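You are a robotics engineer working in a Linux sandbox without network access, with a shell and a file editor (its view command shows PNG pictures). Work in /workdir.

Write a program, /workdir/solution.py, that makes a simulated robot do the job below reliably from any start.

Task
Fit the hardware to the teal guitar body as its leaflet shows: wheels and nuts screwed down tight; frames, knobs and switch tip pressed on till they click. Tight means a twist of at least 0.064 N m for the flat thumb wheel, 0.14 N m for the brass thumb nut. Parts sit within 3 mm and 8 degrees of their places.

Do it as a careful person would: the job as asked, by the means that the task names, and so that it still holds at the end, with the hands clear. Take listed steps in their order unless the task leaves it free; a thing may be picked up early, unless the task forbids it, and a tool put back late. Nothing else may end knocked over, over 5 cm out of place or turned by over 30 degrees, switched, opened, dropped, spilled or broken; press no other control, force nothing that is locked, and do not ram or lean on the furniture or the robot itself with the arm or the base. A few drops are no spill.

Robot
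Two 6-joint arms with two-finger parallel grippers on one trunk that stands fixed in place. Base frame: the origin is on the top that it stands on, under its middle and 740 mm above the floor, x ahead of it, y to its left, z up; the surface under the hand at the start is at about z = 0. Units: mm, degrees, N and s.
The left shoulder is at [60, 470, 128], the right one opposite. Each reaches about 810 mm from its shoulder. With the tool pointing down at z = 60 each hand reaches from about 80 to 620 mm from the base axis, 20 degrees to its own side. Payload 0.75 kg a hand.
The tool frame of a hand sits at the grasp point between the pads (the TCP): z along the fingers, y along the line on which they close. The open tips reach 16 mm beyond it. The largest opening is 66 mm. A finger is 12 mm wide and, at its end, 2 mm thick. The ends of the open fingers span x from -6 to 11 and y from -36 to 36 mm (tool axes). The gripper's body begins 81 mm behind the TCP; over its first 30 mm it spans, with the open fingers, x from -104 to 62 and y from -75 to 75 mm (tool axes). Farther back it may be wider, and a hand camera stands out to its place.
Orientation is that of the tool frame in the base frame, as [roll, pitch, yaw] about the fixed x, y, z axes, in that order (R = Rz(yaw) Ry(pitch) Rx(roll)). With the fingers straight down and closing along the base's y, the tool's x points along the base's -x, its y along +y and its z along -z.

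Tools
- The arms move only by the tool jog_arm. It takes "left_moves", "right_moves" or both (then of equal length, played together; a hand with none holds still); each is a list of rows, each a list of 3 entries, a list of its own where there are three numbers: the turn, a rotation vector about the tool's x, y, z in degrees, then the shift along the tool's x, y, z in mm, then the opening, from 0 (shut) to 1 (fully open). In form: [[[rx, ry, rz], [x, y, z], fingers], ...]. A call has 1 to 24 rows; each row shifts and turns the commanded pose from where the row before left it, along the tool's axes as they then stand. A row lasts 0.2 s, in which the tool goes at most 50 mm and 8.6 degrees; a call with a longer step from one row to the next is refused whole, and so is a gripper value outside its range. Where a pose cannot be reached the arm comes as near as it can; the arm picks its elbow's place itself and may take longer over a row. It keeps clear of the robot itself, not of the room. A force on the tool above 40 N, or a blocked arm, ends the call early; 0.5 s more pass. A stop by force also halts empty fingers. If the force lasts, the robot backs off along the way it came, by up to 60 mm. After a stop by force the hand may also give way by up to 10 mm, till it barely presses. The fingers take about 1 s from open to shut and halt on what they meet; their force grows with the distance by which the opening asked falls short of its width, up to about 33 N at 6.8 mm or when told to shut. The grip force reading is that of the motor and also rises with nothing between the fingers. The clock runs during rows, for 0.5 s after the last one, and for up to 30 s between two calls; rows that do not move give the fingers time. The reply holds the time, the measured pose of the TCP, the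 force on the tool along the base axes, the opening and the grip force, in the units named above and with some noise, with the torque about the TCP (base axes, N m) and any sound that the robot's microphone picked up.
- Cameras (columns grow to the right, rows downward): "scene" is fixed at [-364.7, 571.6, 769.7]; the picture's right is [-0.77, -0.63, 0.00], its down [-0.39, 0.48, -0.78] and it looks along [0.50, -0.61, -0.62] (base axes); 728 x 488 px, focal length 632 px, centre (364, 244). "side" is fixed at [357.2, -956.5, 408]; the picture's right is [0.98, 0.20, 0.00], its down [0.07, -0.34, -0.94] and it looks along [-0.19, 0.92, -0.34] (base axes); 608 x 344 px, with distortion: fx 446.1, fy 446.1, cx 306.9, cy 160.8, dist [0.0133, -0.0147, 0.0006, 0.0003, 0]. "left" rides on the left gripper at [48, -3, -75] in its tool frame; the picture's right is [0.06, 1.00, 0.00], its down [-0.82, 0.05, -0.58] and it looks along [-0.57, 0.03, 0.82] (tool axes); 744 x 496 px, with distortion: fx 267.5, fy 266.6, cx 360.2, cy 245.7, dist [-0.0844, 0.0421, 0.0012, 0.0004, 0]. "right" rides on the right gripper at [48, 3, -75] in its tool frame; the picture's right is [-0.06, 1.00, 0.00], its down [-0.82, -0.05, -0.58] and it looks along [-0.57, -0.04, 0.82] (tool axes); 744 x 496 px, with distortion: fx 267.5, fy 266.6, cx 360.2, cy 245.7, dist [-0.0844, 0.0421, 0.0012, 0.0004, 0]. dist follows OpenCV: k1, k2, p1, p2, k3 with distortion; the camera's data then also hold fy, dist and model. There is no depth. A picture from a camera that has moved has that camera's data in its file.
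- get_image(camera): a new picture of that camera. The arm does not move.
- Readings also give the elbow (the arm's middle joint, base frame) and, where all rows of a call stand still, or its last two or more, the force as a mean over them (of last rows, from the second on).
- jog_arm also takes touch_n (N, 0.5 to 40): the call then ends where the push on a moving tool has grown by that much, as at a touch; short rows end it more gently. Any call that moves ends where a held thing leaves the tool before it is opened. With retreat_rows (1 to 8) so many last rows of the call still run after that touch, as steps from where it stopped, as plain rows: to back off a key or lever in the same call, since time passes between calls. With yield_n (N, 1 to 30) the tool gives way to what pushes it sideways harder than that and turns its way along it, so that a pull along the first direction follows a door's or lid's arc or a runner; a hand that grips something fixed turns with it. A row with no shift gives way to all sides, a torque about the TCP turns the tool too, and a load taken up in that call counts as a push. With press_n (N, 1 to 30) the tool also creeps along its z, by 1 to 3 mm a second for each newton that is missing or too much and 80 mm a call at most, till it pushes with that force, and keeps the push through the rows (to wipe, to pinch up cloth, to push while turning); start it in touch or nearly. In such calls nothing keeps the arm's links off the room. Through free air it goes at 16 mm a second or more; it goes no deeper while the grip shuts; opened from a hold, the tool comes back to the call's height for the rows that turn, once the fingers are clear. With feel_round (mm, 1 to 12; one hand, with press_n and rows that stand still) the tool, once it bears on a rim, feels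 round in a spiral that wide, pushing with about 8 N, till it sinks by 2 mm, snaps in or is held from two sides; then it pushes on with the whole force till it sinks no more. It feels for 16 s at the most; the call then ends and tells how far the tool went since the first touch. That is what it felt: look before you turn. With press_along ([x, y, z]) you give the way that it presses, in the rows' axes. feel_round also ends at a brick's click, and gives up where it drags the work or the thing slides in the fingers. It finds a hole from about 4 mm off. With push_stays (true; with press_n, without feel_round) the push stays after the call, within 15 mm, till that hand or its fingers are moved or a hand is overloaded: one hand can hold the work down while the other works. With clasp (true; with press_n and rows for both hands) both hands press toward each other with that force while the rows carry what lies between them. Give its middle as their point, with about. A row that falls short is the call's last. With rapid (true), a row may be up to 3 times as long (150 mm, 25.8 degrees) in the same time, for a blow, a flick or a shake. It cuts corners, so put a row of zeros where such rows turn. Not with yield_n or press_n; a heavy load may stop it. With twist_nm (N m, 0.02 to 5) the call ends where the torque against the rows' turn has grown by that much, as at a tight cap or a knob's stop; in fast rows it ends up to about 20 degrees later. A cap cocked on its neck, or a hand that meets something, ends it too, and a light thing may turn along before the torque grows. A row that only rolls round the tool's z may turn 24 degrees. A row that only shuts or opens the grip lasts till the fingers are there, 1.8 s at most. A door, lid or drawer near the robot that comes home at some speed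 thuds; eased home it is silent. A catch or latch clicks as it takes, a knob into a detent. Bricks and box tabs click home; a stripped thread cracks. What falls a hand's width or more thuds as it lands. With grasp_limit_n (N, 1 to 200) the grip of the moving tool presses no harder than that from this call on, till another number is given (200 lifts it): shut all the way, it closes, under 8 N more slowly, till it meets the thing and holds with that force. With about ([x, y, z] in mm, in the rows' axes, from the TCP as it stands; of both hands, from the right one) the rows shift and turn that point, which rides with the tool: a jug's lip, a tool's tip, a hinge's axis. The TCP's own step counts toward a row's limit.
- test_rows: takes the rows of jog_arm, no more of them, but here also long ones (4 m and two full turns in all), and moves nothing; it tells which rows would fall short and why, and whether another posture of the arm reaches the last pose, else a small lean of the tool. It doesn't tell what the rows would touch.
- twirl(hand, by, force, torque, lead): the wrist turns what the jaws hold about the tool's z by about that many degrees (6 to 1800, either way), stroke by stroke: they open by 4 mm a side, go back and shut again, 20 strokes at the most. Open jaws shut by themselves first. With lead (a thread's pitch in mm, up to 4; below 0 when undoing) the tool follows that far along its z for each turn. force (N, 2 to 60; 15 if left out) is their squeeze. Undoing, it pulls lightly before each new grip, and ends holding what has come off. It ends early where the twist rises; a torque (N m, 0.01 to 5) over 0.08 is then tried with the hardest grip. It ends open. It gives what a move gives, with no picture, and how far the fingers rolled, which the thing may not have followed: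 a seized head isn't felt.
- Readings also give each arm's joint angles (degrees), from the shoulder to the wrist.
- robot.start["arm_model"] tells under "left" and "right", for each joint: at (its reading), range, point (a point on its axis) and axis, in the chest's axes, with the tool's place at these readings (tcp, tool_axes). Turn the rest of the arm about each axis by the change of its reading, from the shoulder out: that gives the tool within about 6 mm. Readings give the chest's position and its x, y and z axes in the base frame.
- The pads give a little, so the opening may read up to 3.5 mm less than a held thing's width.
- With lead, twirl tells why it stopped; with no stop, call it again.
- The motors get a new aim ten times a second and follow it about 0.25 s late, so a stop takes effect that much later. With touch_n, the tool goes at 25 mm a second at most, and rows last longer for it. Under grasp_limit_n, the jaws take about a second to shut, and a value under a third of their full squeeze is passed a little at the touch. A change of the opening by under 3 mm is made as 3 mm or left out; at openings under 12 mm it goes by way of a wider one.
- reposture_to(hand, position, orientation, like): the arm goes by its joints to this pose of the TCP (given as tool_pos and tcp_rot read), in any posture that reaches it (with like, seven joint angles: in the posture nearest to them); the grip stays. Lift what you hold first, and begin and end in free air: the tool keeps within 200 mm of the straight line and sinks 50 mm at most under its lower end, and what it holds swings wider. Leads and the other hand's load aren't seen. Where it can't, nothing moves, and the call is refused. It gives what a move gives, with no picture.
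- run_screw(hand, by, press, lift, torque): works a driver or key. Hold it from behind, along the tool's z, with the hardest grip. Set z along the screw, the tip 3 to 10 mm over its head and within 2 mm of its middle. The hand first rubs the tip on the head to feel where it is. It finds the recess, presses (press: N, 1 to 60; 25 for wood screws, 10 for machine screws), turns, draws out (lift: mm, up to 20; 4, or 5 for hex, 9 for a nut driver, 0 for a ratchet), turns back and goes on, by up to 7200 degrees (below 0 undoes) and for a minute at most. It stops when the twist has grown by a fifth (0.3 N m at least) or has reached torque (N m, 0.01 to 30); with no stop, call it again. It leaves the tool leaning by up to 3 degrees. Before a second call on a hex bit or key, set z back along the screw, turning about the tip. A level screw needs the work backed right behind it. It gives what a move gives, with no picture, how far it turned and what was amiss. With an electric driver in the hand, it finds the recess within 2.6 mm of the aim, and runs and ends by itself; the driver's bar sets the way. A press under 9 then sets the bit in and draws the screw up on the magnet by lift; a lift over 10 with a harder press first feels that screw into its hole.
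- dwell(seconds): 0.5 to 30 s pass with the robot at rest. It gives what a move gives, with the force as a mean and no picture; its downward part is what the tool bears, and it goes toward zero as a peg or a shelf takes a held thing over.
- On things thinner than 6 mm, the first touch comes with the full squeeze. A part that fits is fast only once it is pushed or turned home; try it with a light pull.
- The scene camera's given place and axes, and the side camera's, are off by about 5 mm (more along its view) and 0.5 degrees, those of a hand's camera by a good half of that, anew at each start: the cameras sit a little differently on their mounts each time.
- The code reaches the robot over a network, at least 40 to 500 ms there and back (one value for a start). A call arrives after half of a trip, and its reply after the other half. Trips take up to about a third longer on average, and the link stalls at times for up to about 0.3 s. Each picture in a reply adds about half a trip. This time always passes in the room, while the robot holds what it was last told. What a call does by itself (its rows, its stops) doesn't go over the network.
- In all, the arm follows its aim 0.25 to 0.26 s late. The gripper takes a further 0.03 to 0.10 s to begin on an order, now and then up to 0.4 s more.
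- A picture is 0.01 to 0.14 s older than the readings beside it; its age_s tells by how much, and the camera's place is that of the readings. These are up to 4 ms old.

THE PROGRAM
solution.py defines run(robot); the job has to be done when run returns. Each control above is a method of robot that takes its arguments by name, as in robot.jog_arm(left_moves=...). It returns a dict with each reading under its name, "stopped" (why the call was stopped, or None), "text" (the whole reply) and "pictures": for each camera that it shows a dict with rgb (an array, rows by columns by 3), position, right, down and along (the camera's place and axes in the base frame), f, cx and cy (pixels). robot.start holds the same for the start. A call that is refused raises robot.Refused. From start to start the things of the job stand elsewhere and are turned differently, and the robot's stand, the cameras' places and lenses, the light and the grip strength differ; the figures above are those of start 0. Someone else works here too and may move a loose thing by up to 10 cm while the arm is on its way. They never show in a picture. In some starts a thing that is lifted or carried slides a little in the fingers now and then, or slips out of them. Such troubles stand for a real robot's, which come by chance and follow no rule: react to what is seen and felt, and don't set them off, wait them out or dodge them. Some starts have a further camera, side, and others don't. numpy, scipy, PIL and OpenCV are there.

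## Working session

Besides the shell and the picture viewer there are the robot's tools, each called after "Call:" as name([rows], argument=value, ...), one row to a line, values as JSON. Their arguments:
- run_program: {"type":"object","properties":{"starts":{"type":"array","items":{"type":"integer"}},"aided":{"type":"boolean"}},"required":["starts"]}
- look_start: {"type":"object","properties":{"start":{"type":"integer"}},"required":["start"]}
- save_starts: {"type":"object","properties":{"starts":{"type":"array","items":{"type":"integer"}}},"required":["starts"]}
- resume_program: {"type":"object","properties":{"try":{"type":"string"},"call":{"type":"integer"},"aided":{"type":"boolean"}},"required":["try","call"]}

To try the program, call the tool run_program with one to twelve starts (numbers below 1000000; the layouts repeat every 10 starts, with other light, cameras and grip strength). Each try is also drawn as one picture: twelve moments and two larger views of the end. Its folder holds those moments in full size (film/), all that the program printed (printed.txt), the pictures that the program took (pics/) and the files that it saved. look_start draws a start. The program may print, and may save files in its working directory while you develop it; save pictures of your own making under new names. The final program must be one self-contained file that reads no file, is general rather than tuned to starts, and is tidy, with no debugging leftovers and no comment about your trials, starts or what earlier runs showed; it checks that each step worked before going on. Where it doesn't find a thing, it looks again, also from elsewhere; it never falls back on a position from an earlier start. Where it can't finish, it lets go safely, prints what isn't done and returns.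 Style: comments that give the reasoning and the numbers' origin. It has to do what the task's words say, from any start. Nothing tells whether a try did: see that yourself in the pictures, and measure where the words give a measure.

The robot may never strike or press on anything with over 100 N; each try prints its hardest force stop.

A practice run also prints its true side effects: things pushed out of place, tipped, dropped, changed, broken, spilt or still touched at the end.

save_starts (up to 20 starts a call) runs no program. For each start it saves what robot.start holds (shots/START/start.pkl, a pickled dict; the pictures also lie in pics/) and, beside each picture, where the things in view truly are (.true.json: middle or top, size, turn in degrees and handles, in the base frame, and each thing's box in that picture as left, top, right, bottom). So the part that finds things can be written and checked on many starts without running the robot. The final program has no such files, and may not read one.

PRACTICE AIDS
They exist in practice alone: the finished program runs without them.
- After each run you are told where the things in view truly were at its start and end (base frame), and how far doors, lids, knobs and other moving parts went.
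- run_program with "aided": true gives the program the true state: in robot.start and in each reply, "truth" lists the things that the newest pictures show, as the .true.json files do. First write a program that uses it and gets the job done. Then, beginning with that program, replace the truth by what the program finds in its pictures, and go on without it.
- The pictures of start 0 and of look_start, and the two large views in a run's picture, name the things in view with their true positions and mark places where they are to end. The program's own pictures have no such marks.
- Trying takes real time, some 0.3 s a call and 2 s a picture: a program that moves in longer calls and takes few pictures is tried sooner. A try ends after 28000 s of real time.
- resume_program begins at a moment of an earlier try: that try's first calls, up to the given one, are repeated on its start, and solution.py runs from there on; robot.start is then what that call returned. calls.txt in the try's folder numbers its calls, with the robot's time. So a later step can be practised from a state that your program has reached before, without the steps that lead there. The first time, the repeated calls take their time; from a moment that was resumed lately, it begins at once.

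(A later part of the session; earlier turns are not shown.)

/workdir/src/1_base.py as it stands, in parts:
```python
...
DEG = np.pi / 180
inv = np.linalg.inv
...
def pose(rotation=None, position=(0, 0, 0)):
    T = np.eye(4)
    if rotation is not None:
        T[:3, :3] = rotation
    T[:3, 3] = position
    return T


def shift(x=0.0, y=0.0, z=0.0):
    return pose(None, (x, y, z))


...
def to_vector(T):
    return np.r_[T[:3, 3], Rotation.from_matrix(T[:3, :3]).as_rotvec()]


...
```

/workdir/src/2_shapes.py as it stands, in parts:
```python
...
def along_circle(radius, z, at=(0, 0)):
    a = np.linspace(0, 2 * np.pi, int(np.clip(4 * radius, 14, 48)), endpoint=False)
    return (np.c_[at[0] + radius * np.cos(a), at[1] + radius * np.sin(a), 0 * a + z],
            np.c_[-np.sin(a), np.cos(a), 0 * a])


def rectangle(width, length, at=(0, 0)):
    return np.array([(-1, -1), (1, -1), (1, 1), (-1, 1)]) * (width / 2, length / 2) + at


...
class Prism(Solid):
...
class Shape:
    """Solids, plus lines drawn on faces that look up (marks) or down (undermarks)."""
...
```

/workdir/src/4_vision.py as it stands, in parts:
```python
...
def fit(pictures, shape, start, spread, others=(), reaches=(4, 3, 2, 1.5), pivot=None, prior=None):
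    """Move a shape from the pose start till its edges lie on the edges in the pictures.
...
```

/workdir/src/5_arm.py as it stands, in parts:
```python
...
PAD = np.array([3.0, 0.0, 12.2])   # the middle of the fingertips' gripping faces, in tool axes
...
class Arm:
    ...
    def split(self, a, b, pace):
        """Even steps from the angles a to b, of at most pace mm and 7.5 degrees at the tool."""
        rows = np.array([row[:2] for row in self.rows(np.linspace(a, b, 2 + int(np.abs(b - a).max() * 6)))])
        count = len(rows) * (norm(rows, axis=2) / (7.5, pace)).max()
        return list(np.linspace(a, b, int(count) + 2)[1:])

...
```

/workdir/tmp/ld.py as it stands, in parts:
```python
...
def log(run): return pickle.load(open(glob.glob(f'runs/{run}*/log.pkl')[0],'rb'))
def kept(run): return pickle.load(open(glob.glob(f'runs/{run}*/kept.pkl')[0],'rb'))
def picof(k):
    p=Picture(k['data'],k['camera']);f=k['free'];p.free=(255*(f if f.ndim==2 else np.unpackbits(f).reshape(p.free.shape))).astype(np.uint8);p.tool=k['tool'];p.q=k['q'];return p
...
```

```bash
cd /workdir && p(){ echo "#### $1"; awk -v a=$2 -v b=$3 '{n=substr($1,2)+0} n>=a&&n<=b' runs/024_start$1/notes.txt | grep -v "rack\|cand" | cut -c1-190; }; p 32 585 660; grep -h tight runs/024*/notes.txt | cut -c1-130; python3 - <<'P'
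exec(open('tmp/ld.py').read())
for n,name,k,r in log('024_start32'):
    if 596<=n<=629 and name=='jog_arm':
        R=Rotation.from_euler('xyz',r['right_tcp_rot'],degrees=True).as_matrix(); print(n,'%.2f'%-np.dot(r['right_moment'],R[:,2]),r['right_width'],r['right_tool_pos'],r['right_force'],r['right_joint angles'][-1])
P
```

```text
#### 32
[628]   <  about=[6.83 0.   0.  ] row 2: the held thing left the tool [cmd=meas]
[628] TROUBLE stopped in row 2 (right hand): the held thing left the tool
[632] ===== 8 thumb nut  
[633]   body (-2.09 -1.42 -0.17|0.09 -0.02 -0.07) 0.88 218
[633] inspect (-0.50 -0.04 1.42|1.06 -0.88 -0.00) 1.02 60 T[292.0, -156.0] yaw -125.0 tilt 0 z [57.0, 69.0]
[636]   body (1.36 0.50 -0.53|0.07 -0.13 -0.08) 0.83 173
[636] regrip [  0.27  -1.28 -27.29] T[292.0, -156.0] yaw -125.0 tilt 0 z [57.0, 69.0]
[642]   again [-0.74 -1.66  0.43]
[659] tight -146 [0.15, 0.23, 0.18, 0.19, 0.12, 0.15, 0.09, 0.08, 0.13, 0.25, 0.34, 0.37] 17.3 x 3.7 T[292.0, -156.0] yaw -125.0 tilt 0 z [57.0, 69.0]
[350] tight -17 [0.11, 0.12, 0.22, 0.17, 0.19, 0.2, 0.21, 0.17, 0.24, 0.18, 0.18, 0.32] 16.9 x 4.2 T[301.0, -106.0] yaw -56.0 tilt
[428] tight -17 [0.09, 0.12, 0.09, 0.12, 0.17, 0.18, 0.18, 0.15, 0.17, 0.23, 0.2, 0.31] 16.9 x 3.1 T[374.0, -108.0] yaw -71.0 tilt
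[659] tight -146 [0.15, 0.23, 0.18, 0.19, 0.12, 0.15, 0.09, 0.08, 0.13, 0.25, 0.34, 0.37] 17.3 x 3.7 T[292.0, -156.0] yaw -125.0 t
[774] tight -50 [0.12, 0.09, 0.13, 0.17, 0.16, 0.21, 0.21, 0.3, 0.3, 0.34, 0.36, 0.39] 16.9 x 2.5 T[371.0, -160.0] yaw 45.0 tilt 0
[380] tight -13 [0.09, 0.12, 0.08, 0.14, 0.17, 0.12, 0.17, 0.2, 0.16, 0.22, 0.22, 0.39] 16.8 x 3.4 T[301.0, -106.0] yaw -51.0 tilt
[461] tight -14 [0.1, 0.14, 0.11, 0.12, 0.11, 0.12, 0.19, 0.18, 0.16, 0.19, 0.29, 0.39] 16.8 x 2.9 T[372.0, -109.0] yaw -68.0 tilt
[634] tight -29 [0.05, 0.14, 0.15, 0.13, 0.15, 0.17, 0.28, 0.21, 0.29, 0.34, 0.34, 0.39] 16.8 x 1.9 T[289.0, -157.0] yaw 127.0 til
[751] tight -50 [0.15, 0.13, 0.13, 0.21, 0.22, 0.26, 0.24, 0.23, 0.28, 0.28, 0.28, 0.4] 16.8 x 3.8 T[364.0, -164.0] yaw 90.0 tilt 
[336] tight -14 [0.07, 0.15, 0.16, 0.14, 0.17, 0.18, 0.2, 0.18, 0.21, 0.18, 0.26, 0.39] 16.8 x 3.0 T[301.0, -106.0] yaw -67.0 tilt
[407] tight -14 [0.15, 0.09, 0.12, 0.1, 0.16, 0.16, 0.16, 0.25, 0.23, 0.2, 0.25, 0.31] 16.5 x 2.9 T[373.0, -108.0] yaw -69.0 tilt 
[637] tight -65 [0.14, 0.15, 0.14, 0.18, 0.07, 0.18, 0.2, 0.2, 0.16, 0.28, 0.36, 0.36] 16.8 x 1.8 T[294.0, -156.0] yaw 167.0 tilt 
[781] tight -59 [0.14, 0.2, 0.19, 0.19, 0.24, 0.25, 0.34, 0.32, 0.3, 0.32, 0.35, 0.41] 17.4 x 2.2 T[371.0, -160.0] yaw 91.0 tilt 0
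[342] tight -14 [0.13, 0.13, 0.16, 0.18, 0.15, 0.18, 0.19, 0.2, 0.22, 0.24, 0.24, 0.43] 16.8 x 3.9 T[301.0, -107.0] yaw -53.0 tilt
[422] tight -16 [0.11, 0.12, 0.11, 0.15, 0.19, 0.17, 0.17, 0.19, 0.14, 0.21, 0.21, 0.36] 16.8 x 5.2 T[374.0, -107.0] yaw -70.0 til
[642] tight 85 [0.22, 0.35, 0.35, 0.39] 16.8 x 3.1 T[289.0, -160.0] yaw 74.0 tilt 0 z [57.0, 69.0]
[962] tight -62 [0.15, 0.16, 0.18, 0.2, 0.17, 0.21, 0.24, 0.23, 0.27, 0.34, 0.35, 0.41] 16.8 x 2.9 T[367.0, -164.0] yaw 124.0 tilt
[362] tight -13 [0.1, 0.11, 0.12, 0.13, 0.14, 0.13, 0.21, 0.21, 0.17, 0.23, 0.25, 0.35] 16.5 x 1.8 T[303.0, -104.0] yaw -52.0 tilt
[439] tight -14 [0.08, 0.14, 0.14, 0.15, 0.16, 0.2, 0.17, 0.16, 0.17, 0.19, 0.15, 0.3] 16.7 x 5.0 T[374.0, -107.0] yaw -68.0 tilt 
[617] tight -47 [0.09, 0.13, 0.14, 0.16, 0.2, 0.19, 0.26, 0.23, 0.29, 0.29, 0.36, 0.36] 16.7 x 2.6 T[294.0, -156.0] yaw 108.0 tilt
[741] tight -26 [0.11, 0.15, 0.16, 0.16, 0.2, 0.24, 0.21, 0.25, 0.27, 0.31, 0.27, 0.37] 16.7 x 3.7 T[372.0, -159.0] yaw -65.0 tilt
[356] tight -5 [0.12, 0.11, 0.11, 0.15, 0.15, 0.16, 0.2, 0.22, 0.2, 0.21, 0.25, 0.37] 16.8 x 2.8 T[301.0, -106.0] yaw -43.0 tilt 0
[427] tight -14 [0.11, 0.13, 0.09, 0.12, 0.15, 0.17, 0.16, 0.16, 0.19, 0.19, 0.11, 0.31] 16.8 x 3.6 T[373.0, -108.0] yaw -68.0 til
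[602] tight 46 [0.25, 0.2, 0.19, 0.11, 0.09, 0.03, 0.04, 0.04, 0.2, 0.34, 0.36, 0.38] 17.1 x 3.7 T[290.0, -159.0] yaw -97.0 tilt 0
[723] tight -59 [0.15, 0.12, 0.11, 0.17, 0.18, 0.2, 0.18, 0.26, 0.17, 0.28, 0.31, 0.38] 16.8 x 2.8 T[366.0, -164.0] yaw -145.0 til
[332] tight -26 [0.14, 0.11, 0.11, 0.17, 0.14, 0.18, 0.18, 0.16, 0.24, 0.22, 0.29, 0.42] 17.0 x 3.3 T[300.0, -108.0] yaw -62.0 til
[412] tight -26 [0.11, 0.12, 0.11, 0.14, 0.12, 0.18, 0.13, 0.18, 0.19, 0.2, 0.3, 0.4] 17.0 x 3.5 T[373.0, -109.0] yaw -77.0 tilt 0
[624] tight -41 [0.16, 0.13, 0.12, 0.16, 0.18, 0.16, 0.23, 0.32, 0.3, 0.33, 0.32, 0.39] 17.0 x 1.5 T[293.0, -159.0] yaw 164.0 tilt
[746] tight -53 [0.14, 0.14, 0.26, 0.15, 0.16, 0.25, 0.22, 0.31, 0.3, 0.32, 0.33, 0.37] 17.0 x 2.7 T[368.0, -163.0] yaw -90.0 tilt
[348] tight -14 [0.08, 0.08, 0.1, 0.14, 0.1, 0.15, 0.13, 0.11, 0.18, 0.21, 0.17, 0.35] 16.8 x 2.9 T[300.0, -107.0] yaw -53.0 tilt 
[423] tight -17 [0.02, 0.03, 0.1, 0.1, 0.13, 0.19, 0.16, 0.22, 0.16, 0.21, 0.27, 0.46] 16.8 x 3.0 T[373.0, -109.0] yaw -69.0 tilt 
[577] tight -17 [0.16, 0.1, 0.15, 0.14, 0.16, 0.16, 0.14, 0.22, 0.21, 0.28, 0.35, 0.38] 16.8 x 3.8 T[291.0, -159.0] yaw 122.0 tilt
[704] tight -38 [0.1, 0.11, 0.14, 0.18, 0.12, 0.15, 0.2, 0.25, 0.22, 0.27, 0.32, 0.37] 16.8 x 4.0 T[370.0, -162.0] yaw 105.0 tilt 
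596 0.17 16.9 [290.7, -152.9, 74.1] [-4.6, -7.0, 3.1] -67.9
597 0.12 16.9 [291.0, -152.7, 74.1] [-5.5, -8.4, 2.7] -64.6
598 0.15 16.9 [291.5, -152.7, 74.1] [-3.1, -4.6, 5.0] -61.8
599 0.18 16.6 [291.7, -152.6, 74.1] [-3.5, -5.8, 3.0] -59.1
600 0.23 16.6 [292.0, -152.5, 74.1] [-2.4, -5.4, 3.8] -56.1
601 0.19 16.6 [292.1, -152.3, 73.9] [-3.9, -6.6, 3.0] -53.0
602 0.20 16.6 [292.3, -152.2, 73.9] [-3.1, -5.5, 4.3] -50.1
603 0.20 16.6 [292.7, -152.0, 74.0] [-3.8, -5.8, 2.4] -46.8
604 0.27 16.6 [292.9, -151.9, 74.0] [-2.7, -5.2, 3.7] -43.9
605 0.22 16.9 [293.2, -151.8, 74.0] [-4.3, -5.9, 2.5] -40.8
606 0.23 16.9 [293.6, -151.7, 73.8] [-3.0, -5.8, 2.9] -37.6
607 0.31 16.9 [293.8, -151.6, 73.8] [-3.9, -6.0, 2.7] -35.3
608 0.25 16.9 [294.3, -151.7, 73.8] [-5.8, -7.5, 2.0] -32.0
609 0.31 16.9 [294.5, -151.6, 73.8] [-3.9, -5.6, 3.2] -29.4
610 0.25 16.9 [294.9, -151.5, 74.0] [-5.3, -7.2, 3.2] -26.0
611 0.35 16.9 [295.2, -151.4, 74.0] [-2.4, -4.9, 3.6] -23.5
612 0.30 16.9 [295.5, -151.2, 73.9] [-1.9, -3.5, 3.3] -20.6
613 0.25 17.3 [296.0, -150.9, 73.9] [-3.2, -4.5, 4.9] -17.6
614 0.31 17.3 [296.6, -150.8, 73.8] [-3.2, -4.3, 1.8] -14.8
615 0.31 17.6 [297.1, -150.6, 73.8] [-2.6, -2.4, 2.6] -11.8
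616 0.24 17.6 [297.6, -150.3, 73.9] [-2.0, -4.1, 0.2] -8.3
617 0.26 17.6 [298.1, -150.2, 73.9] [-2.5, -2.8, -0.5] -5.7
618 0.16 17.6 [299.2, -150.1, 74.0] [-0.8, -2.7, 0.4] -2.1
619 0.11 17.3 [299.5, -150.1, 74.0] [-0.6, -0.9, -0.3] 0.5
620 0.15 16.9 [300.8, -150.2, 74.0] [1.0, 0.7, 2.2] 3.4
621 0.13 16.6 [301.6, -150.2, 74.0] [1.1, 1.0, -0.1] 6.3
622 0.12 16.6 [302.1, -150.3, 74.0] [0.6, 0.2, -0.6] 8.8
623 0.23 16.2 [302.7, -150.2, 74.0] [0.9, -1.8, -0.1] 12.1
624 0.26 16.2 [303.6, -150.3, 73.9] [1.3, 0.3, 0.7] 14.9
625 0.30 16.2 [304.1, -150.6, 74.0] [1.8, 0.2, 0.7] 17.6
626 0.16 15.8 [305.0, -151.0, 74.0] [3.5, 1.7, 1.3] 20.9
627 -0.06 14.8 [306.3, -151.6, 73.9] [5.2, 4.4, 0.3] 24.5
628 0.04 0.0 [311.9, -152.7, 75.2] [-1.0, -1.0, -1.1] 27.2
629 0.02 0.0 [311.7, -153.0, 76.2] [-1.2, -2.2, -0.4] 27.2
```

```bash
cd /workdir && cat > tmp/t19.py <<'P'
exec(open('tmp/ld.py').read())
import re
D=[]
for run in [r.split('/')[1] for r in sorted(glob.glob('runs/02[34]_*/kept.pkl'))]:
    txt=open(f'runs/{run}/notes.txt').read()
    steps=[(int(m.group(1)),int(m.group(2))) for m in re.finditer(r'\[(\d+)\] ===== (\d+)',txt)]
    for k in kept(run):
        if k['tag']!='align': continue
        i=[s for n,s in steps if n<=k['n']][-1]
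        if i>1: break
        if i==1 and len(D)<30: D.append((picof(k),k['P'],k['tool']))
for z,y,x,r in((34,25.4,9.1,2.35),(34.4,25.4,9.1,2.35),(34,25.3,9.1,2.35),(34,25.5,9.1,2.35),(34,25.4,9.0,2.35),(34,25.4,9.2,2.35),(34.4,25.3,9.0,2.35),(34.4,25.3,9.0,2.4)):
    S=Shape([Prism(rectangle(37.5,69.6),0,34,'')],[along_circle(r,z,(a,b)) for a in(-x,x) for b in np.linspace(-y,y,6)]); out=[]
    for p,T,tool in D:
        piv=tool@shift(*PAD); f=fit([p],S,T,(.7,.3,1.6,.015,.03,.015),(),(3,2,1.5),pivot=piv)
        d=to_vector(inv(piv)@f.pose@inv(T)@piv); out.append([f.support,d[0],d[2],d[4]/DEG,(f.pose-T)[:3,3]@tool[:3,0]])
    print(z,y,x,r,np.median(out,0),np.std(out,0))
P
python3 tmp/t19.py
```

```text
34 25.4 9.1 2.35 [ 0.79 -0.08  0.04 -0.48 -0.3 ] [0.13 0.07 0.12 0.19 0.14]
34.4 25.4 9.1 2.35 [ 0.79 -0.21  0.39 -0.48 -0.42] [0.13 0.12 0.12 0.19 0.18]
34 25.3 9.1 2.35 [ 0.79  0.03 -0.15 -0.6  -0.25] [0.13 0.06 0.09 0.25 0.16]
34 25.5 9.1 2.35 [ 0.79 -0.18  0.23 -0.32 -0.33] [0.13 0.09 0.15 0.18 0.14]
34 25.4 9.0 2.35 [ 0.77  0.07 -0.25 -0.1   0.01] [0.13 0.1  0.18 0.24 0.16]
34 25.4 9.2 2.35 [ 0.8  -0.22  0.34 -0.82 -0.58] [0.13 0.07 0.08 0.36 0.21]
34.4 25.3 9.0 2.35 [ 0.78  0.04 -0.08 -0.28 -0.08] [0.13 0.15 0.15 0.18 0.2 ]
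34.4 25.3 9.0 2.4 [ 0.77  0.01 -0.04 -0.3  -0.13] [0.13 0.14 0.14 0.19 0.19]
```

```bash
cd /workdir && ls && cat mk.sh && wc -l src/*
```

```text
__pycache__
dev
mk.sh
old
pics
runs
shots
solution.py
src
start0
tmp
#!/bin/bash
# usage: mk.sh [dev script]  -> builds solution.py (without a script: the final file, with the #D lines stripped)
cd /workdir
if [ -z "$1" ]; then cat src/[0-9]*.py | grep -v '#D$' > solution.py; else cat src/[0-9]*.py dev/harness.py "$@" > solution.py; fi
python3 -m py_compile solution.py && wc -l solution.py
    74 src/1_base.py
   151 src/2_shapes.py
   154 src/3_models.py
   282 src/4_vision.py
   353 src/5_arm.py
   314 src/6_plan.py
   370 src/7_find.py
   562 src/8_job.py
  2260 total
```

```bash
cd /workdir && cat src/1_base* src/2_shapes* src/3_models*
```

```text
"""Fit the hardware to the guitar body, in the order of its leaflet.

Units are mm, N and radians; poses are 4x4 matrices in the base frame.
"""
import re
from collections import namedtuple
from copy import copy
from functools import cached_property, lru_cache

import cv2
import numpy as np
from scipy.interpolate import CubicSpline
from scipy.spatial.transform import Rotation

DEG = np.pi / 180
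inv = np.linalg.inv
norm = np.linalg.norm


# ---------------------------------------------------------------- poses

def pose(rotation=None, position=(0, 0, 0)):
    T = np.eye(4)
    if rotation is not None:
        T[:3, :3] = rotation
    T[:3, 3] = position
    return T


def shift(x=0.0, y=0.0, z=0.0):
    return pose(None, (x, y, z))


def turn(axis, angle):
    """Rotation about the x, y or z axis (0, 1, 2)."""
    i, j = (axis + 1) % 3, (axis + 2) % 3
    T = np.eye(4)
    T[i, i] = T[j, j] = np.cos(angle)
    T[j, i] = np.sin(angle)
    T[i, j] = -T[j, i]
    return T


def from_vector(v):
    """Pose from a shift and a rotation vector."""
    return pose(cv2.Rodrigues(np.array(v[3:], float))[0], v[:3])


def to_vector(T):
    return np.r_[T[:3, 3], Rotation.from_matrix(T[:3, :3]).as_rotvec()]


def apply(T, points):
    return np.asarray(points, float) @ T[:3, :3].T + T[:3, 3]


def wrap(angle, period=2 * np.pi):
    return (angle + period / 2) % period - period / 2


def heading(T):
    return np.arctan2(T[1, 0], T[0, 0])


def lean(T):
    """Angle between a pose's z axis and straight up."""
    return np.arccos(np.clip(T[2, 2], -1, 1))


def standing(x, y, z, yaw=0.0):
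    return shift(x, y, z) @ turn(2, yaw)


DOWN = turn(1, np.pi)   # fingers down, closing along y, camera on the robot's side


# ---------------------------------------------------------------- shapes

def along_edges(corners, z, step=2.0, closed=True):
    """Points on a polygon's sides, clear of its corners, and the sides' directions."""
    corners = np.array(corners, float)
    ends = np.roll(corners, -1, 0)
    points, directions = [], []
    for a, b in list(zip(corners, ends))[:None if closed else -1]:
        n = max(2, int(norm(b - a) / step))
        points.append(a + (np.arange(n)[:, None] + 1) / (n + 1) * (b - a))
        directions.append(np.tile((b - a) / norm(b - a), (n, 1)))
    points, directions = np.vstack(points), np.vstack(directions)
    return np.c_[points, np.full(len(points), z)], np.c_[directions, np.zeros(len(points))]


def along_circle(radius, z, at=(0, 0)):
    a = np.linspace(0, 2 * np.pi, int(np.clip(4 * radius, 14, 48)), endpoint=False)
    return (np.c_[at[0] + radius * np.cos(a), at[1] + radius * np.sin(a), 0 * a + z],
            np.c_[-np.sin(a), np.cos(a), 0 * a])


def rectangle(width, length, at=(0, 0)):
    return np.array([(-1, -1), (1, -1), (1, 1), (-1, 1)]) * (width / 2, length / 2) + at


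class Solid:
    """An upright convex column from z0 to z1: the base of Cylinder and Prism.

    edges names those that show in a picture: "top", "foot" and "sides".
    """

    def contour(self, eye):
        for name, (points, directions), faces_eye in (("top", self.top, eye[2] > self.z1),
                                                      ("foot", self.foot, eye[2] < self.z0)):
            if name in self.edges:
                outward = np.c_[directions[:, 1], -directions[:, 0]]
                keep = faces_eye | ((outward * (eye[:2] - points[:, :2])).sum(1) > 0)
                yield points[keep], directions[keep]
        n = int((self.z1 - self.z0) / 1.6) - 1
        if "sides" in self.edges and n > 1:
            for a, b in self.uprights(eye):
                a, b = np.r_[a, self.z0], np.r_[b, self.z1]
                yield np.linspace(a, b, n + 2)[1:-1], np.tile((b - a) / norm(b - a), (n, 1))

    def hides(self, points, eye, margin):
        """Which points have this solid, grown by margin, between them and the eye."""
        ray = eye - points
        rise = np.where(np.abs(ray[:, 2]) < 1e-6, 1e-6, ray[:, 2])
        a, b = (self.z0 - margin - points[:, 2]) / rise, (self.z1 + margin - points[:, 2]) / rise
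        enter, leave = np.maximum(np.minimum(a, b), 0), np.minimum(np.maximum(a, b), 1)
        return (enter < leave) & self.crossed(points[:, :2], ray[:, :2], enter, leave, margin)


class Cylinder(Solid):
    def __init__(self, radius, z0, z1, at=(0, 0), edges="top foot sides", top_radius=None):
        self.radius, self.top_radius = radius, top_radius or radius
        self.z0, self.z1, self.at, self.edges = z0, z1, np.array(at, float), edges
        self.top, self.foot = along_circle(self.top_radius, z1, at), along_circle(radius, z0, at)

    def uprights(self, eye):
        off = eye[:2] - self.at
        widening = (self.top_radius - self.radius) / (self.z1 - self.z0)
        radius = self.radius + widening * (eye[2] - self.z0)
        if norm(off) < abs(radius) + 0.2 * abs(eye[2] - self.z1):   # seen end on
            return []
        a = np.arctan2(off[1], off[0]) + np.array([-1, 1]) * np.arccos(radius / norm(off))
        return [(self.at + self.radius * d, self.at + self.top_radius * d)
                for d in np.c_[np.cos(a), np.sin(a)]]

    def crossed(self, start, ray, enter, leave, margin):
        start = start - self.at
        t = np.clip(-(start * ray).sum(1) / ((ray * ray).sum(1) + 1e-9), enter, leave)
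        return norm(start + t[:, None] * ray, axis=1) < self.top_radius + margin


class Cone(Cylinder):
    """The tapering end of a cylinder.  Its foot shows only where it is the outline."""

    def contour(self, eye):
        yield from super().contour(eye)
        points, directions = self.foot
        outward = (np.c_[directions[:, 1], -directions[:, 0]] * (eye - points)[:, :2]).sum(1)
        taper = (self.radius - self.top_radius) / (self.z1 - self.z0)
        keep = (outward < 0) & (outward + taper * (eye[2] - self.z0) > 0)
        yield points[keep], directions[keep]


class Prism(Solid):
    def __init__(self, corners, z0, z1, edges="top foot sides"):
        self.corners, self.z0, self.z1, self.edges = np.array(corners, float), z0, z1, edges
        self.top, self.foot = along_edges(corners, z1), along_edges(corners, z0)
        side = np.roll(self.corners, -1, 0) - self.corners
        self.normals = np.c_[side[:, 1], -side[:, 0]] / norm(side, axis=1)[:, None]

    def uprights(self, eye):
        near = (self.normals * (eye[:2] - self.corners)).sum(1) > 0
        return [(corner, corner) for corner in self.corners[near != np.roll(near, 1)]]

    def crossed(self, start, ray, enter, leave, margin):
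        room = (self.normals * self.corners).sum(1) + margin - start @ self.normals.T
        rate = ray @ self.normals.T
        t = room / np.where(np.abs(rate) < 1e-9, 1e-9, rate)
        enter = np.maximum(enter, np.where(rate < 0, t, -np.inf).max(1))
        return enter < np.minimum(leave, np.where(rate >= 0, t, np.inf).min(1))


class Shape:
    """Solids, plus lines drawn on faces that look up (marks) or down (undermarks)."""

    def __init__(self, solids, marks=(), undermarks=()):
        self.solids, self.marks, self.undermarks = list(solids), list(marks), list(undermarks)

    def contour(self, eye, smallest=0):
        """Points on the edges that the eye can see, and the edges' directions."""
        lines = [line for solid in self.solids for line in solid.contour(eye)]
        lines += [line for line in self.marks if eye[2] > line[0][0, 2]]
        lines += [line for line in self.undermarks if eye[2] < line[0][0, 2]]
        lines = [line for line in lines if len(line[0]) and np.ptp(line[0], axis=0).max() > smallest]
        points, directions = (np.vstack(a) for a in zip(*lines))
        # Where an edge is foreshortened its points would pile up, so they are thinned out.
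        length = norm(np.cross(directions, points - eye), axis=1) / norm(points - eye, axis=1)
        seen = (np.diff(np.floor(np.cumsum(np.minimum(1.2 * length, 1))), prepend=0) > 0)
        seen &= (length > 0.2) & ~self.hides(points, eye, -0.4)
        return points[seen], directions[seen]

    def hides(self, points, eye, margin):
        return np.any([solid.hides(points, eye, margin) for solid in self.solids], axis=0)


class Assembly:
    """A shape with parts on it, which are given with their poses in its axes; below z = 0 they are sunk in.

    The parts have some play, so each joins in with a few edge points only.
    """

    def __init__(self, shape, parts):
        self.things = [(shape, np.eye(4))] + parts

    def contour(self, eye):
        lines = []
        for i, (shape, T) in enumerate(self.things):
            points, directions = shape.contour(apply(inv(T), eye))
            some = slice(None, None, len(points) // 24 + 1 if i else 1)
            lines.append((apply(T, points[some]), directions[some] @ T[:3, :3].T, 0 * points[some, 0] + i))
        points, directions, owners = map(np.concatenate, zip(*lines))
        seen = points[:, 2] > -0.5
        for i, (shape, T) in enumerate(self.things):
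            seen &= (owners == i) | ~shape.hides(apply(inv(T), points), apply(inv(T), eye), 1.2)
        return points[seen], directions[seen]


# ---------------------------------------------------------------- the guitar
# All sizes were measured from hand-camera pictures.  The body's frame has its origin on the
# top face in the middle of the bridge cavity, y toward the neck and x toward the switch side.

BODY_HEIGHT = 42.0
OUTLINE = [
    (-34.6, 185.3), (-36.2, 184.3), (-39, 177.2), (-43, 163.8), (-47, 156.2), (-54.8, 160.3),
    (-58.9, 168.2), (-63.6, 177.8), (-72.9, 189.7), (-100.9, 187.7), (-112.8, 175.1),
    (-117.9, 159.4), (-120.8, 138.4), (-117.4, 107.8), (-109.3, 86.2), (-105.9, 63),
    (-114.9, 36.9), (-129.1, 18.5), (-143.9, -7.4), (-152.2, -38.1), (-153.2, -61.2),
    (-152.1, -83.5), (-146.9, -116.1), (-131, -141.1), (-109.9, -157.2), (-83, -170.8),
    (-57.2, -169.1), (-42.7, -162.2), (-9.6, -146), (17.6, -144), (37.9, -150.5),
    (70.4, -164.4), (88.9, -170), (108.3, -165.6), (123.6, -151.7), (134.6, -139.8),
    (148.2, -112.5), (149.8, -88.4), (148.4, -63.8), (146.6, -34.9), (129.4, 16.6),
    (118.6, 32.6), (101.8, 60.8), (101.3, 89), (111.3, 110.2), (121, 130.7), (125.9, 161.9),
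    (119.9, 192.9), (109.8, 214.8), (100.1, 222.8), (81.6, 224), (69.7, 214.5), (64.7, 201.1),
    (62.2, 191.3), (56.2, 177.1), (53, 174.6), (44.2, 178.4), (36.8, 185.8), (34.6, 187.9)]
NECK_POCKET = [(27.3, 186), (27.3, 127.8), (-27.3, 127.8), (-27.3, 186)]
NECK_CAVITY, BRIDGE_CAVITY = (0, 86), (0, 0)
CAVITY_DEPTH = 17.7
BRIDGE_POSTS = [(-37, -46), (37, -46)]
TAIL_STUDS = [(-41, -94), (41, -94)]
POTS = [(-90, 10), (-110, -36), (-107, -85), (-83, -130)]   # from the neck to the tail
GUARD_PINS = [(-68, 70), (-74, 134)]
SWITCH = (90, 156)

Post = namedtuple("Post", "base_radius shoulder radius top")
BRIDGE_POST = Post(6.0, 4.5, 2.45, 23.2)
TAIL_STUD = Post(7.5, 3.6, 2.9, 24.4)
POT = Post(6.6, 2.5, 2.95, 12.2)
GUARD_PIN = Post(7.0, 7.5, 3.0, 13.3)
SWITCH_LEVER = Post(6.0, 7.5, 2.15, 18.6)


def body_outline(step):
    knots = np.r_[0, np.cumsum(norm(np.diff(OUTLINE, axis=0), axis=1))]
    curve, t = CubicSpline(knots, OUTLINE), np.arange(4, knots[-1] - 4, step)
    directions = curve(t, 1) / norm(curve(t, 1), axis=1)[:, None]
    return np.c_[curve(t), 0 * t], np.c_[directions, 0 * t]


def body_shape():
    marks = [body_outline(3.5), along_edges(NECK_POCKET, 0.0, 3.0, closed=False)]
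    marks += [along_edges(rectangle(72, 40, at), 0.0, 3.0) for at in (NECK_CAVITY, BRIDGE_CAVITY)]
    solids = []
    for post, places in ((BRIDGE_POST, BRIDGE_POSTS), (TAIL_STUD, TAIL_STUDS), (POT, POTS),
                         (GUARD_PIN, GUARD_PINS), (SWITCH_LEVER, [SWITCH])):
        for at in places:
            # A base's wall mirrors the lacquer, so only its top rim makes a sure edge.
            if post is POT:
                a = np.arange(6) * np.pi / 3
                corners = at + post.base_radius * np.c_[np.cos(a), np.sin(a)]
                solids.append(Prism(corners, 0, post.shoulder, edges="top"))
            else:
                solids.append(Cylinder(post.base_radius, 0, post.shoulder, at, edges="top"))
            solids.append(Cylinder(post.radius, post.shoulder, post.top - 0.6, at, edges="sides"))
    return Shape(solids, marks)


BODY = body_shape()


# ---------------------------------------------------------------- the parts
# A part's frame has its origin in the middle of its underside, z up and y along its length.

def washer_shape(radius, height, hole, edges="top foot sides"):
    return Shape([Cylinder(radius, 0, height, edges=edges)],
                 [along_circle(hole, height)], [along_circle(hole, 0)])


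def plate_shape(corners, height, hole, holes, edges="top foot sides", marks=()):
    return Shape([Prism(corners, 0, height, edges)],
                 [along_circle(hole, height, at) for at in holes] + list(marks),
                 [along_circle(hole, 0, at) for at in holes])


def frame_shape():
    outer, inner, height = (47.2, 90), (39.6, 71.6), 9
    bars = [Prism(rectangle(3.8, 90, (side * 21.7, 0)), 0, height, "") for side in (-1, 1)]
    bars += [Prism(rectangle(47.2, 9.2, (0, side * 40.4)), 0, height, "") for side in (-1, 1)]
    return Shape(bars, [along_edges(rectangle(*size), z)
                        for size in (outer, inner) for z in (0, height)])


PICKUP = Shape([Prism(rectangle(37.5, 69.6), 0, 34)],
               [along_circle(2.35, 34, (x, y)) for x in (-9.1, 9.1) for y in np.linspace(-25.4, 25.4, 6)])
FRAME = frame_shape()
WHEEL = washer_shape(9.5, 6, 2.85)
NUT = washer_shape(9.5, 11.7, 3.2)
RING = washer_shape(17.4, 3, 6.45, "top")
BRIDGE = plate_shape(rectangle(13.7, 89.7), 11, 3.2, [(0, -37), (0, 37)])
TAILPIECE = plate_shape(rectangle(18.7, 103.7), 12, 3.7, [(0, -41), (0, 41)])
GUARD = plate_shape([(18.1, -50), (18.1, 50), (-10.9, 50), (-22.9, 35.7), (-13.1, -38), (-1.2, -50)],
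                    3, 3.7, [(5.1, -30), (-0.9, 34)], "top")
KNOB = Shape([Cylinder(12.6, 0, 13), Cylinder(11, 13, 15.7, edges="top")], [], [along_circle(3.3, 0)])
TIP = Shape([Cylinder(6.3, 0, 16, edges="foot sides"),
             Cone(6.3, 16, 21, edges="top sides", top_radius=3.3)], [], [along_circle(2.3, 0)])

# width lies between the jaws and grip is the pads' height over the underside.  spins counts the
# turns about z that leave a part the same; a round one is tried in 24.  colour is what tint()
# gives for it, clarity is the share of its edges that a close picture shows as a rule, and perch
# is its height over the board of its rack.
Kind = namedtuple("Kind", "name shape width length height grip spins colour clarity perch")
ROUND = 24
SILVER, BLACK, YELLOW = (0.4, 0.45), (-0.7, 0.45), (0.1, -0.6)
PICKGUARD = Kind("pickguard", GUARD, 36, 100, 3, 2, 1, SILVER, 0.95, 8)
BLACK_TAILPIECE = Kind("tailpiece", TAILPIECE, 18.7, 103.7, 12, 7.5, 2, BLACK, 0.85, 0)
SILVER_PICKUP = Kind("silver pickup", PICKUP, 37.5, 69.6, 34, 27, 2, SILVER, 0.7, 0)
BLACK_PICKUP = Kind("black pickup", PICKUP, 37.5, 69.6, 34, 27, 2, BLACK, 0.85, 0)
CREAM_FRAME = Kind("pickup frame", FRAME, 47.2, 90, 9, 7, 2, (-0.15, 0.05), 0.8, 0)
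SILVER_BRIDGE = Kind("bridge", BRIDGE, 13.7, 89.7, 14, 7.5, 2, SILVER, 0.85, 0)
SWITCH_RING = Kind("switch ring", RING, 34.8, 34.8, 3, 3, ROUND, BLACK, 0.75, 8)
BLACK_KNOB = Kind("black knob", KNOB, 25.2, 25.2, 15.7, 7.5, ROUND, BLACK, 0.72, 0)
GOLD_KNOB = Kind("gold knob", KNOB, 25.2, 25.2, 15.7, 7.5, ROUND, YELLOW, 0.72, 0)
THUMB_WHEEL = Kind("thumb wheel", WHEEL, 19, 19, 6, 4.5, ROUND, SILVER, 0.85, 6)
THUMB_NUT = Kind("thumb nut", NUT, 19, 19, 11.7, 7, ROUND, YELLOW, 0.9, 0)
SWITCH_TIP = Kind("switch tip", TIP, 12.6, 12.6, 21, 11, ROUND, (0.4, 0.25), 0.82, 0)
# Large things are sought first, as a small shape can match a piece of one.
KINDS = [PICKGUARD, BLACK_TAILPIECE, SILVER_PICKUP, BLACK_PICKUP, CREAM_FRAME, SILVER_BRIDGE,
         SWITCH_RING, BLACK_KNOB, GOLD_KNOB, THUMB_WHEEL, THUMB_NUT, SWITCH_TIP]

# A rack shows by its board.  That looks the same when turned round, so pegs are put at both ends.
BOARD = 6
WHEEL_RACK = Shape([Prism(rectangle(168, 105), 0, BOARD, "top")]
                   + [Cylinder(2.5, BOARD, 18, (x, y), "") for x in (-59, 0, 59) for y in (-27.5, 27.5)]
                   + [Cylinder(2.5, BOARD, 18, (x, 0), "") for x in (-57, 57)])
RING_RACK = Shape([Prism(rectangle(190, 52), 0, BOARD, "top"), Prism(rectangle(158, 16), BOARD, 13, "")])

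# The leaflet's card has its origin in the middle of its foot and x up its face.
CARD_WIDTH, CARD_LENGTH, CARD_SLOPE = 420, 304, 60 * DEG
CARD = Shape([Prism(rectangle(CARD_LENGTH, CARD_WIDTH, (CARD_LENGTH / 2, 0)), -1, 0, "top")])


# ---------------------------------------------------------------- the leaflet's steps
# Heights are of a part's underside over the body's top: entry where it first meets its post or
# cavity, rest where it stops without being pressed or turned, seat where it ends.

Step = namedtuple("Step", "kind at yaw entry rest seat finish")
ACROSS = np.pi / 2
STEPS = [
    Step(SILVER_PICKUP, NECK_CAVITY, ACROSS, 0, -CAVITY_DEPTH, -CAVITY_DEPTH, None),
    Step(BLACK_PICKUP, BRIDGE_CAVITY, ACROSS, 0, -CAVITY_DEPTH, -CAVITY_DEPTH, None),
    *[Step(CREAM_FRAME, at, ACROSS, 16.3, 1, 0, "press") for at in (NECK_CAVITY, BRIDGE_CAVITY)],
    *[Step(THUMB_WHEEL, at, 0, BRIDGE_POST.top, 7.5, 4.5, "screw") for at in BRIDGE_POSTS],
    Step(BLACK_TAILPIECE, (0, -94), ACROSS, TAIL_STUD.top, 3.6, 3.6, None),
    Step(SILVER_BRIDGE, (0, -46), ACROSS, BRIDGE_POST.top, 10.3, 10.3, None),
    *[Step(THUMB_NUT, at, 0, TAIL_STUD.top, 21.6, 15.6, "screw") for at in TAIL_STUDS],
    Step(SWITCH_RING, SWITCH, 0, SWITCH_LEVER.shoulder, 0, 0, None),
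    Step(PICKGUARD, (-73.1, 100), 0, GUARD_PIN.top, 7.5, 7.5, None),
    Step(SWITCH_TIP, SWITCH, 0, SWITCH_LEVER.top, 8.3, 7.5, "press"),
    *[Step(BLACK_KNOB, at, 0, POT.top, 3.3, 2.5, "press") for at in POTS[2:]],
    *[Step(GOLD_KNOB, at, 0, POT.top, 3.3, 2.5, "press") for at in POTS[:2]]]
```

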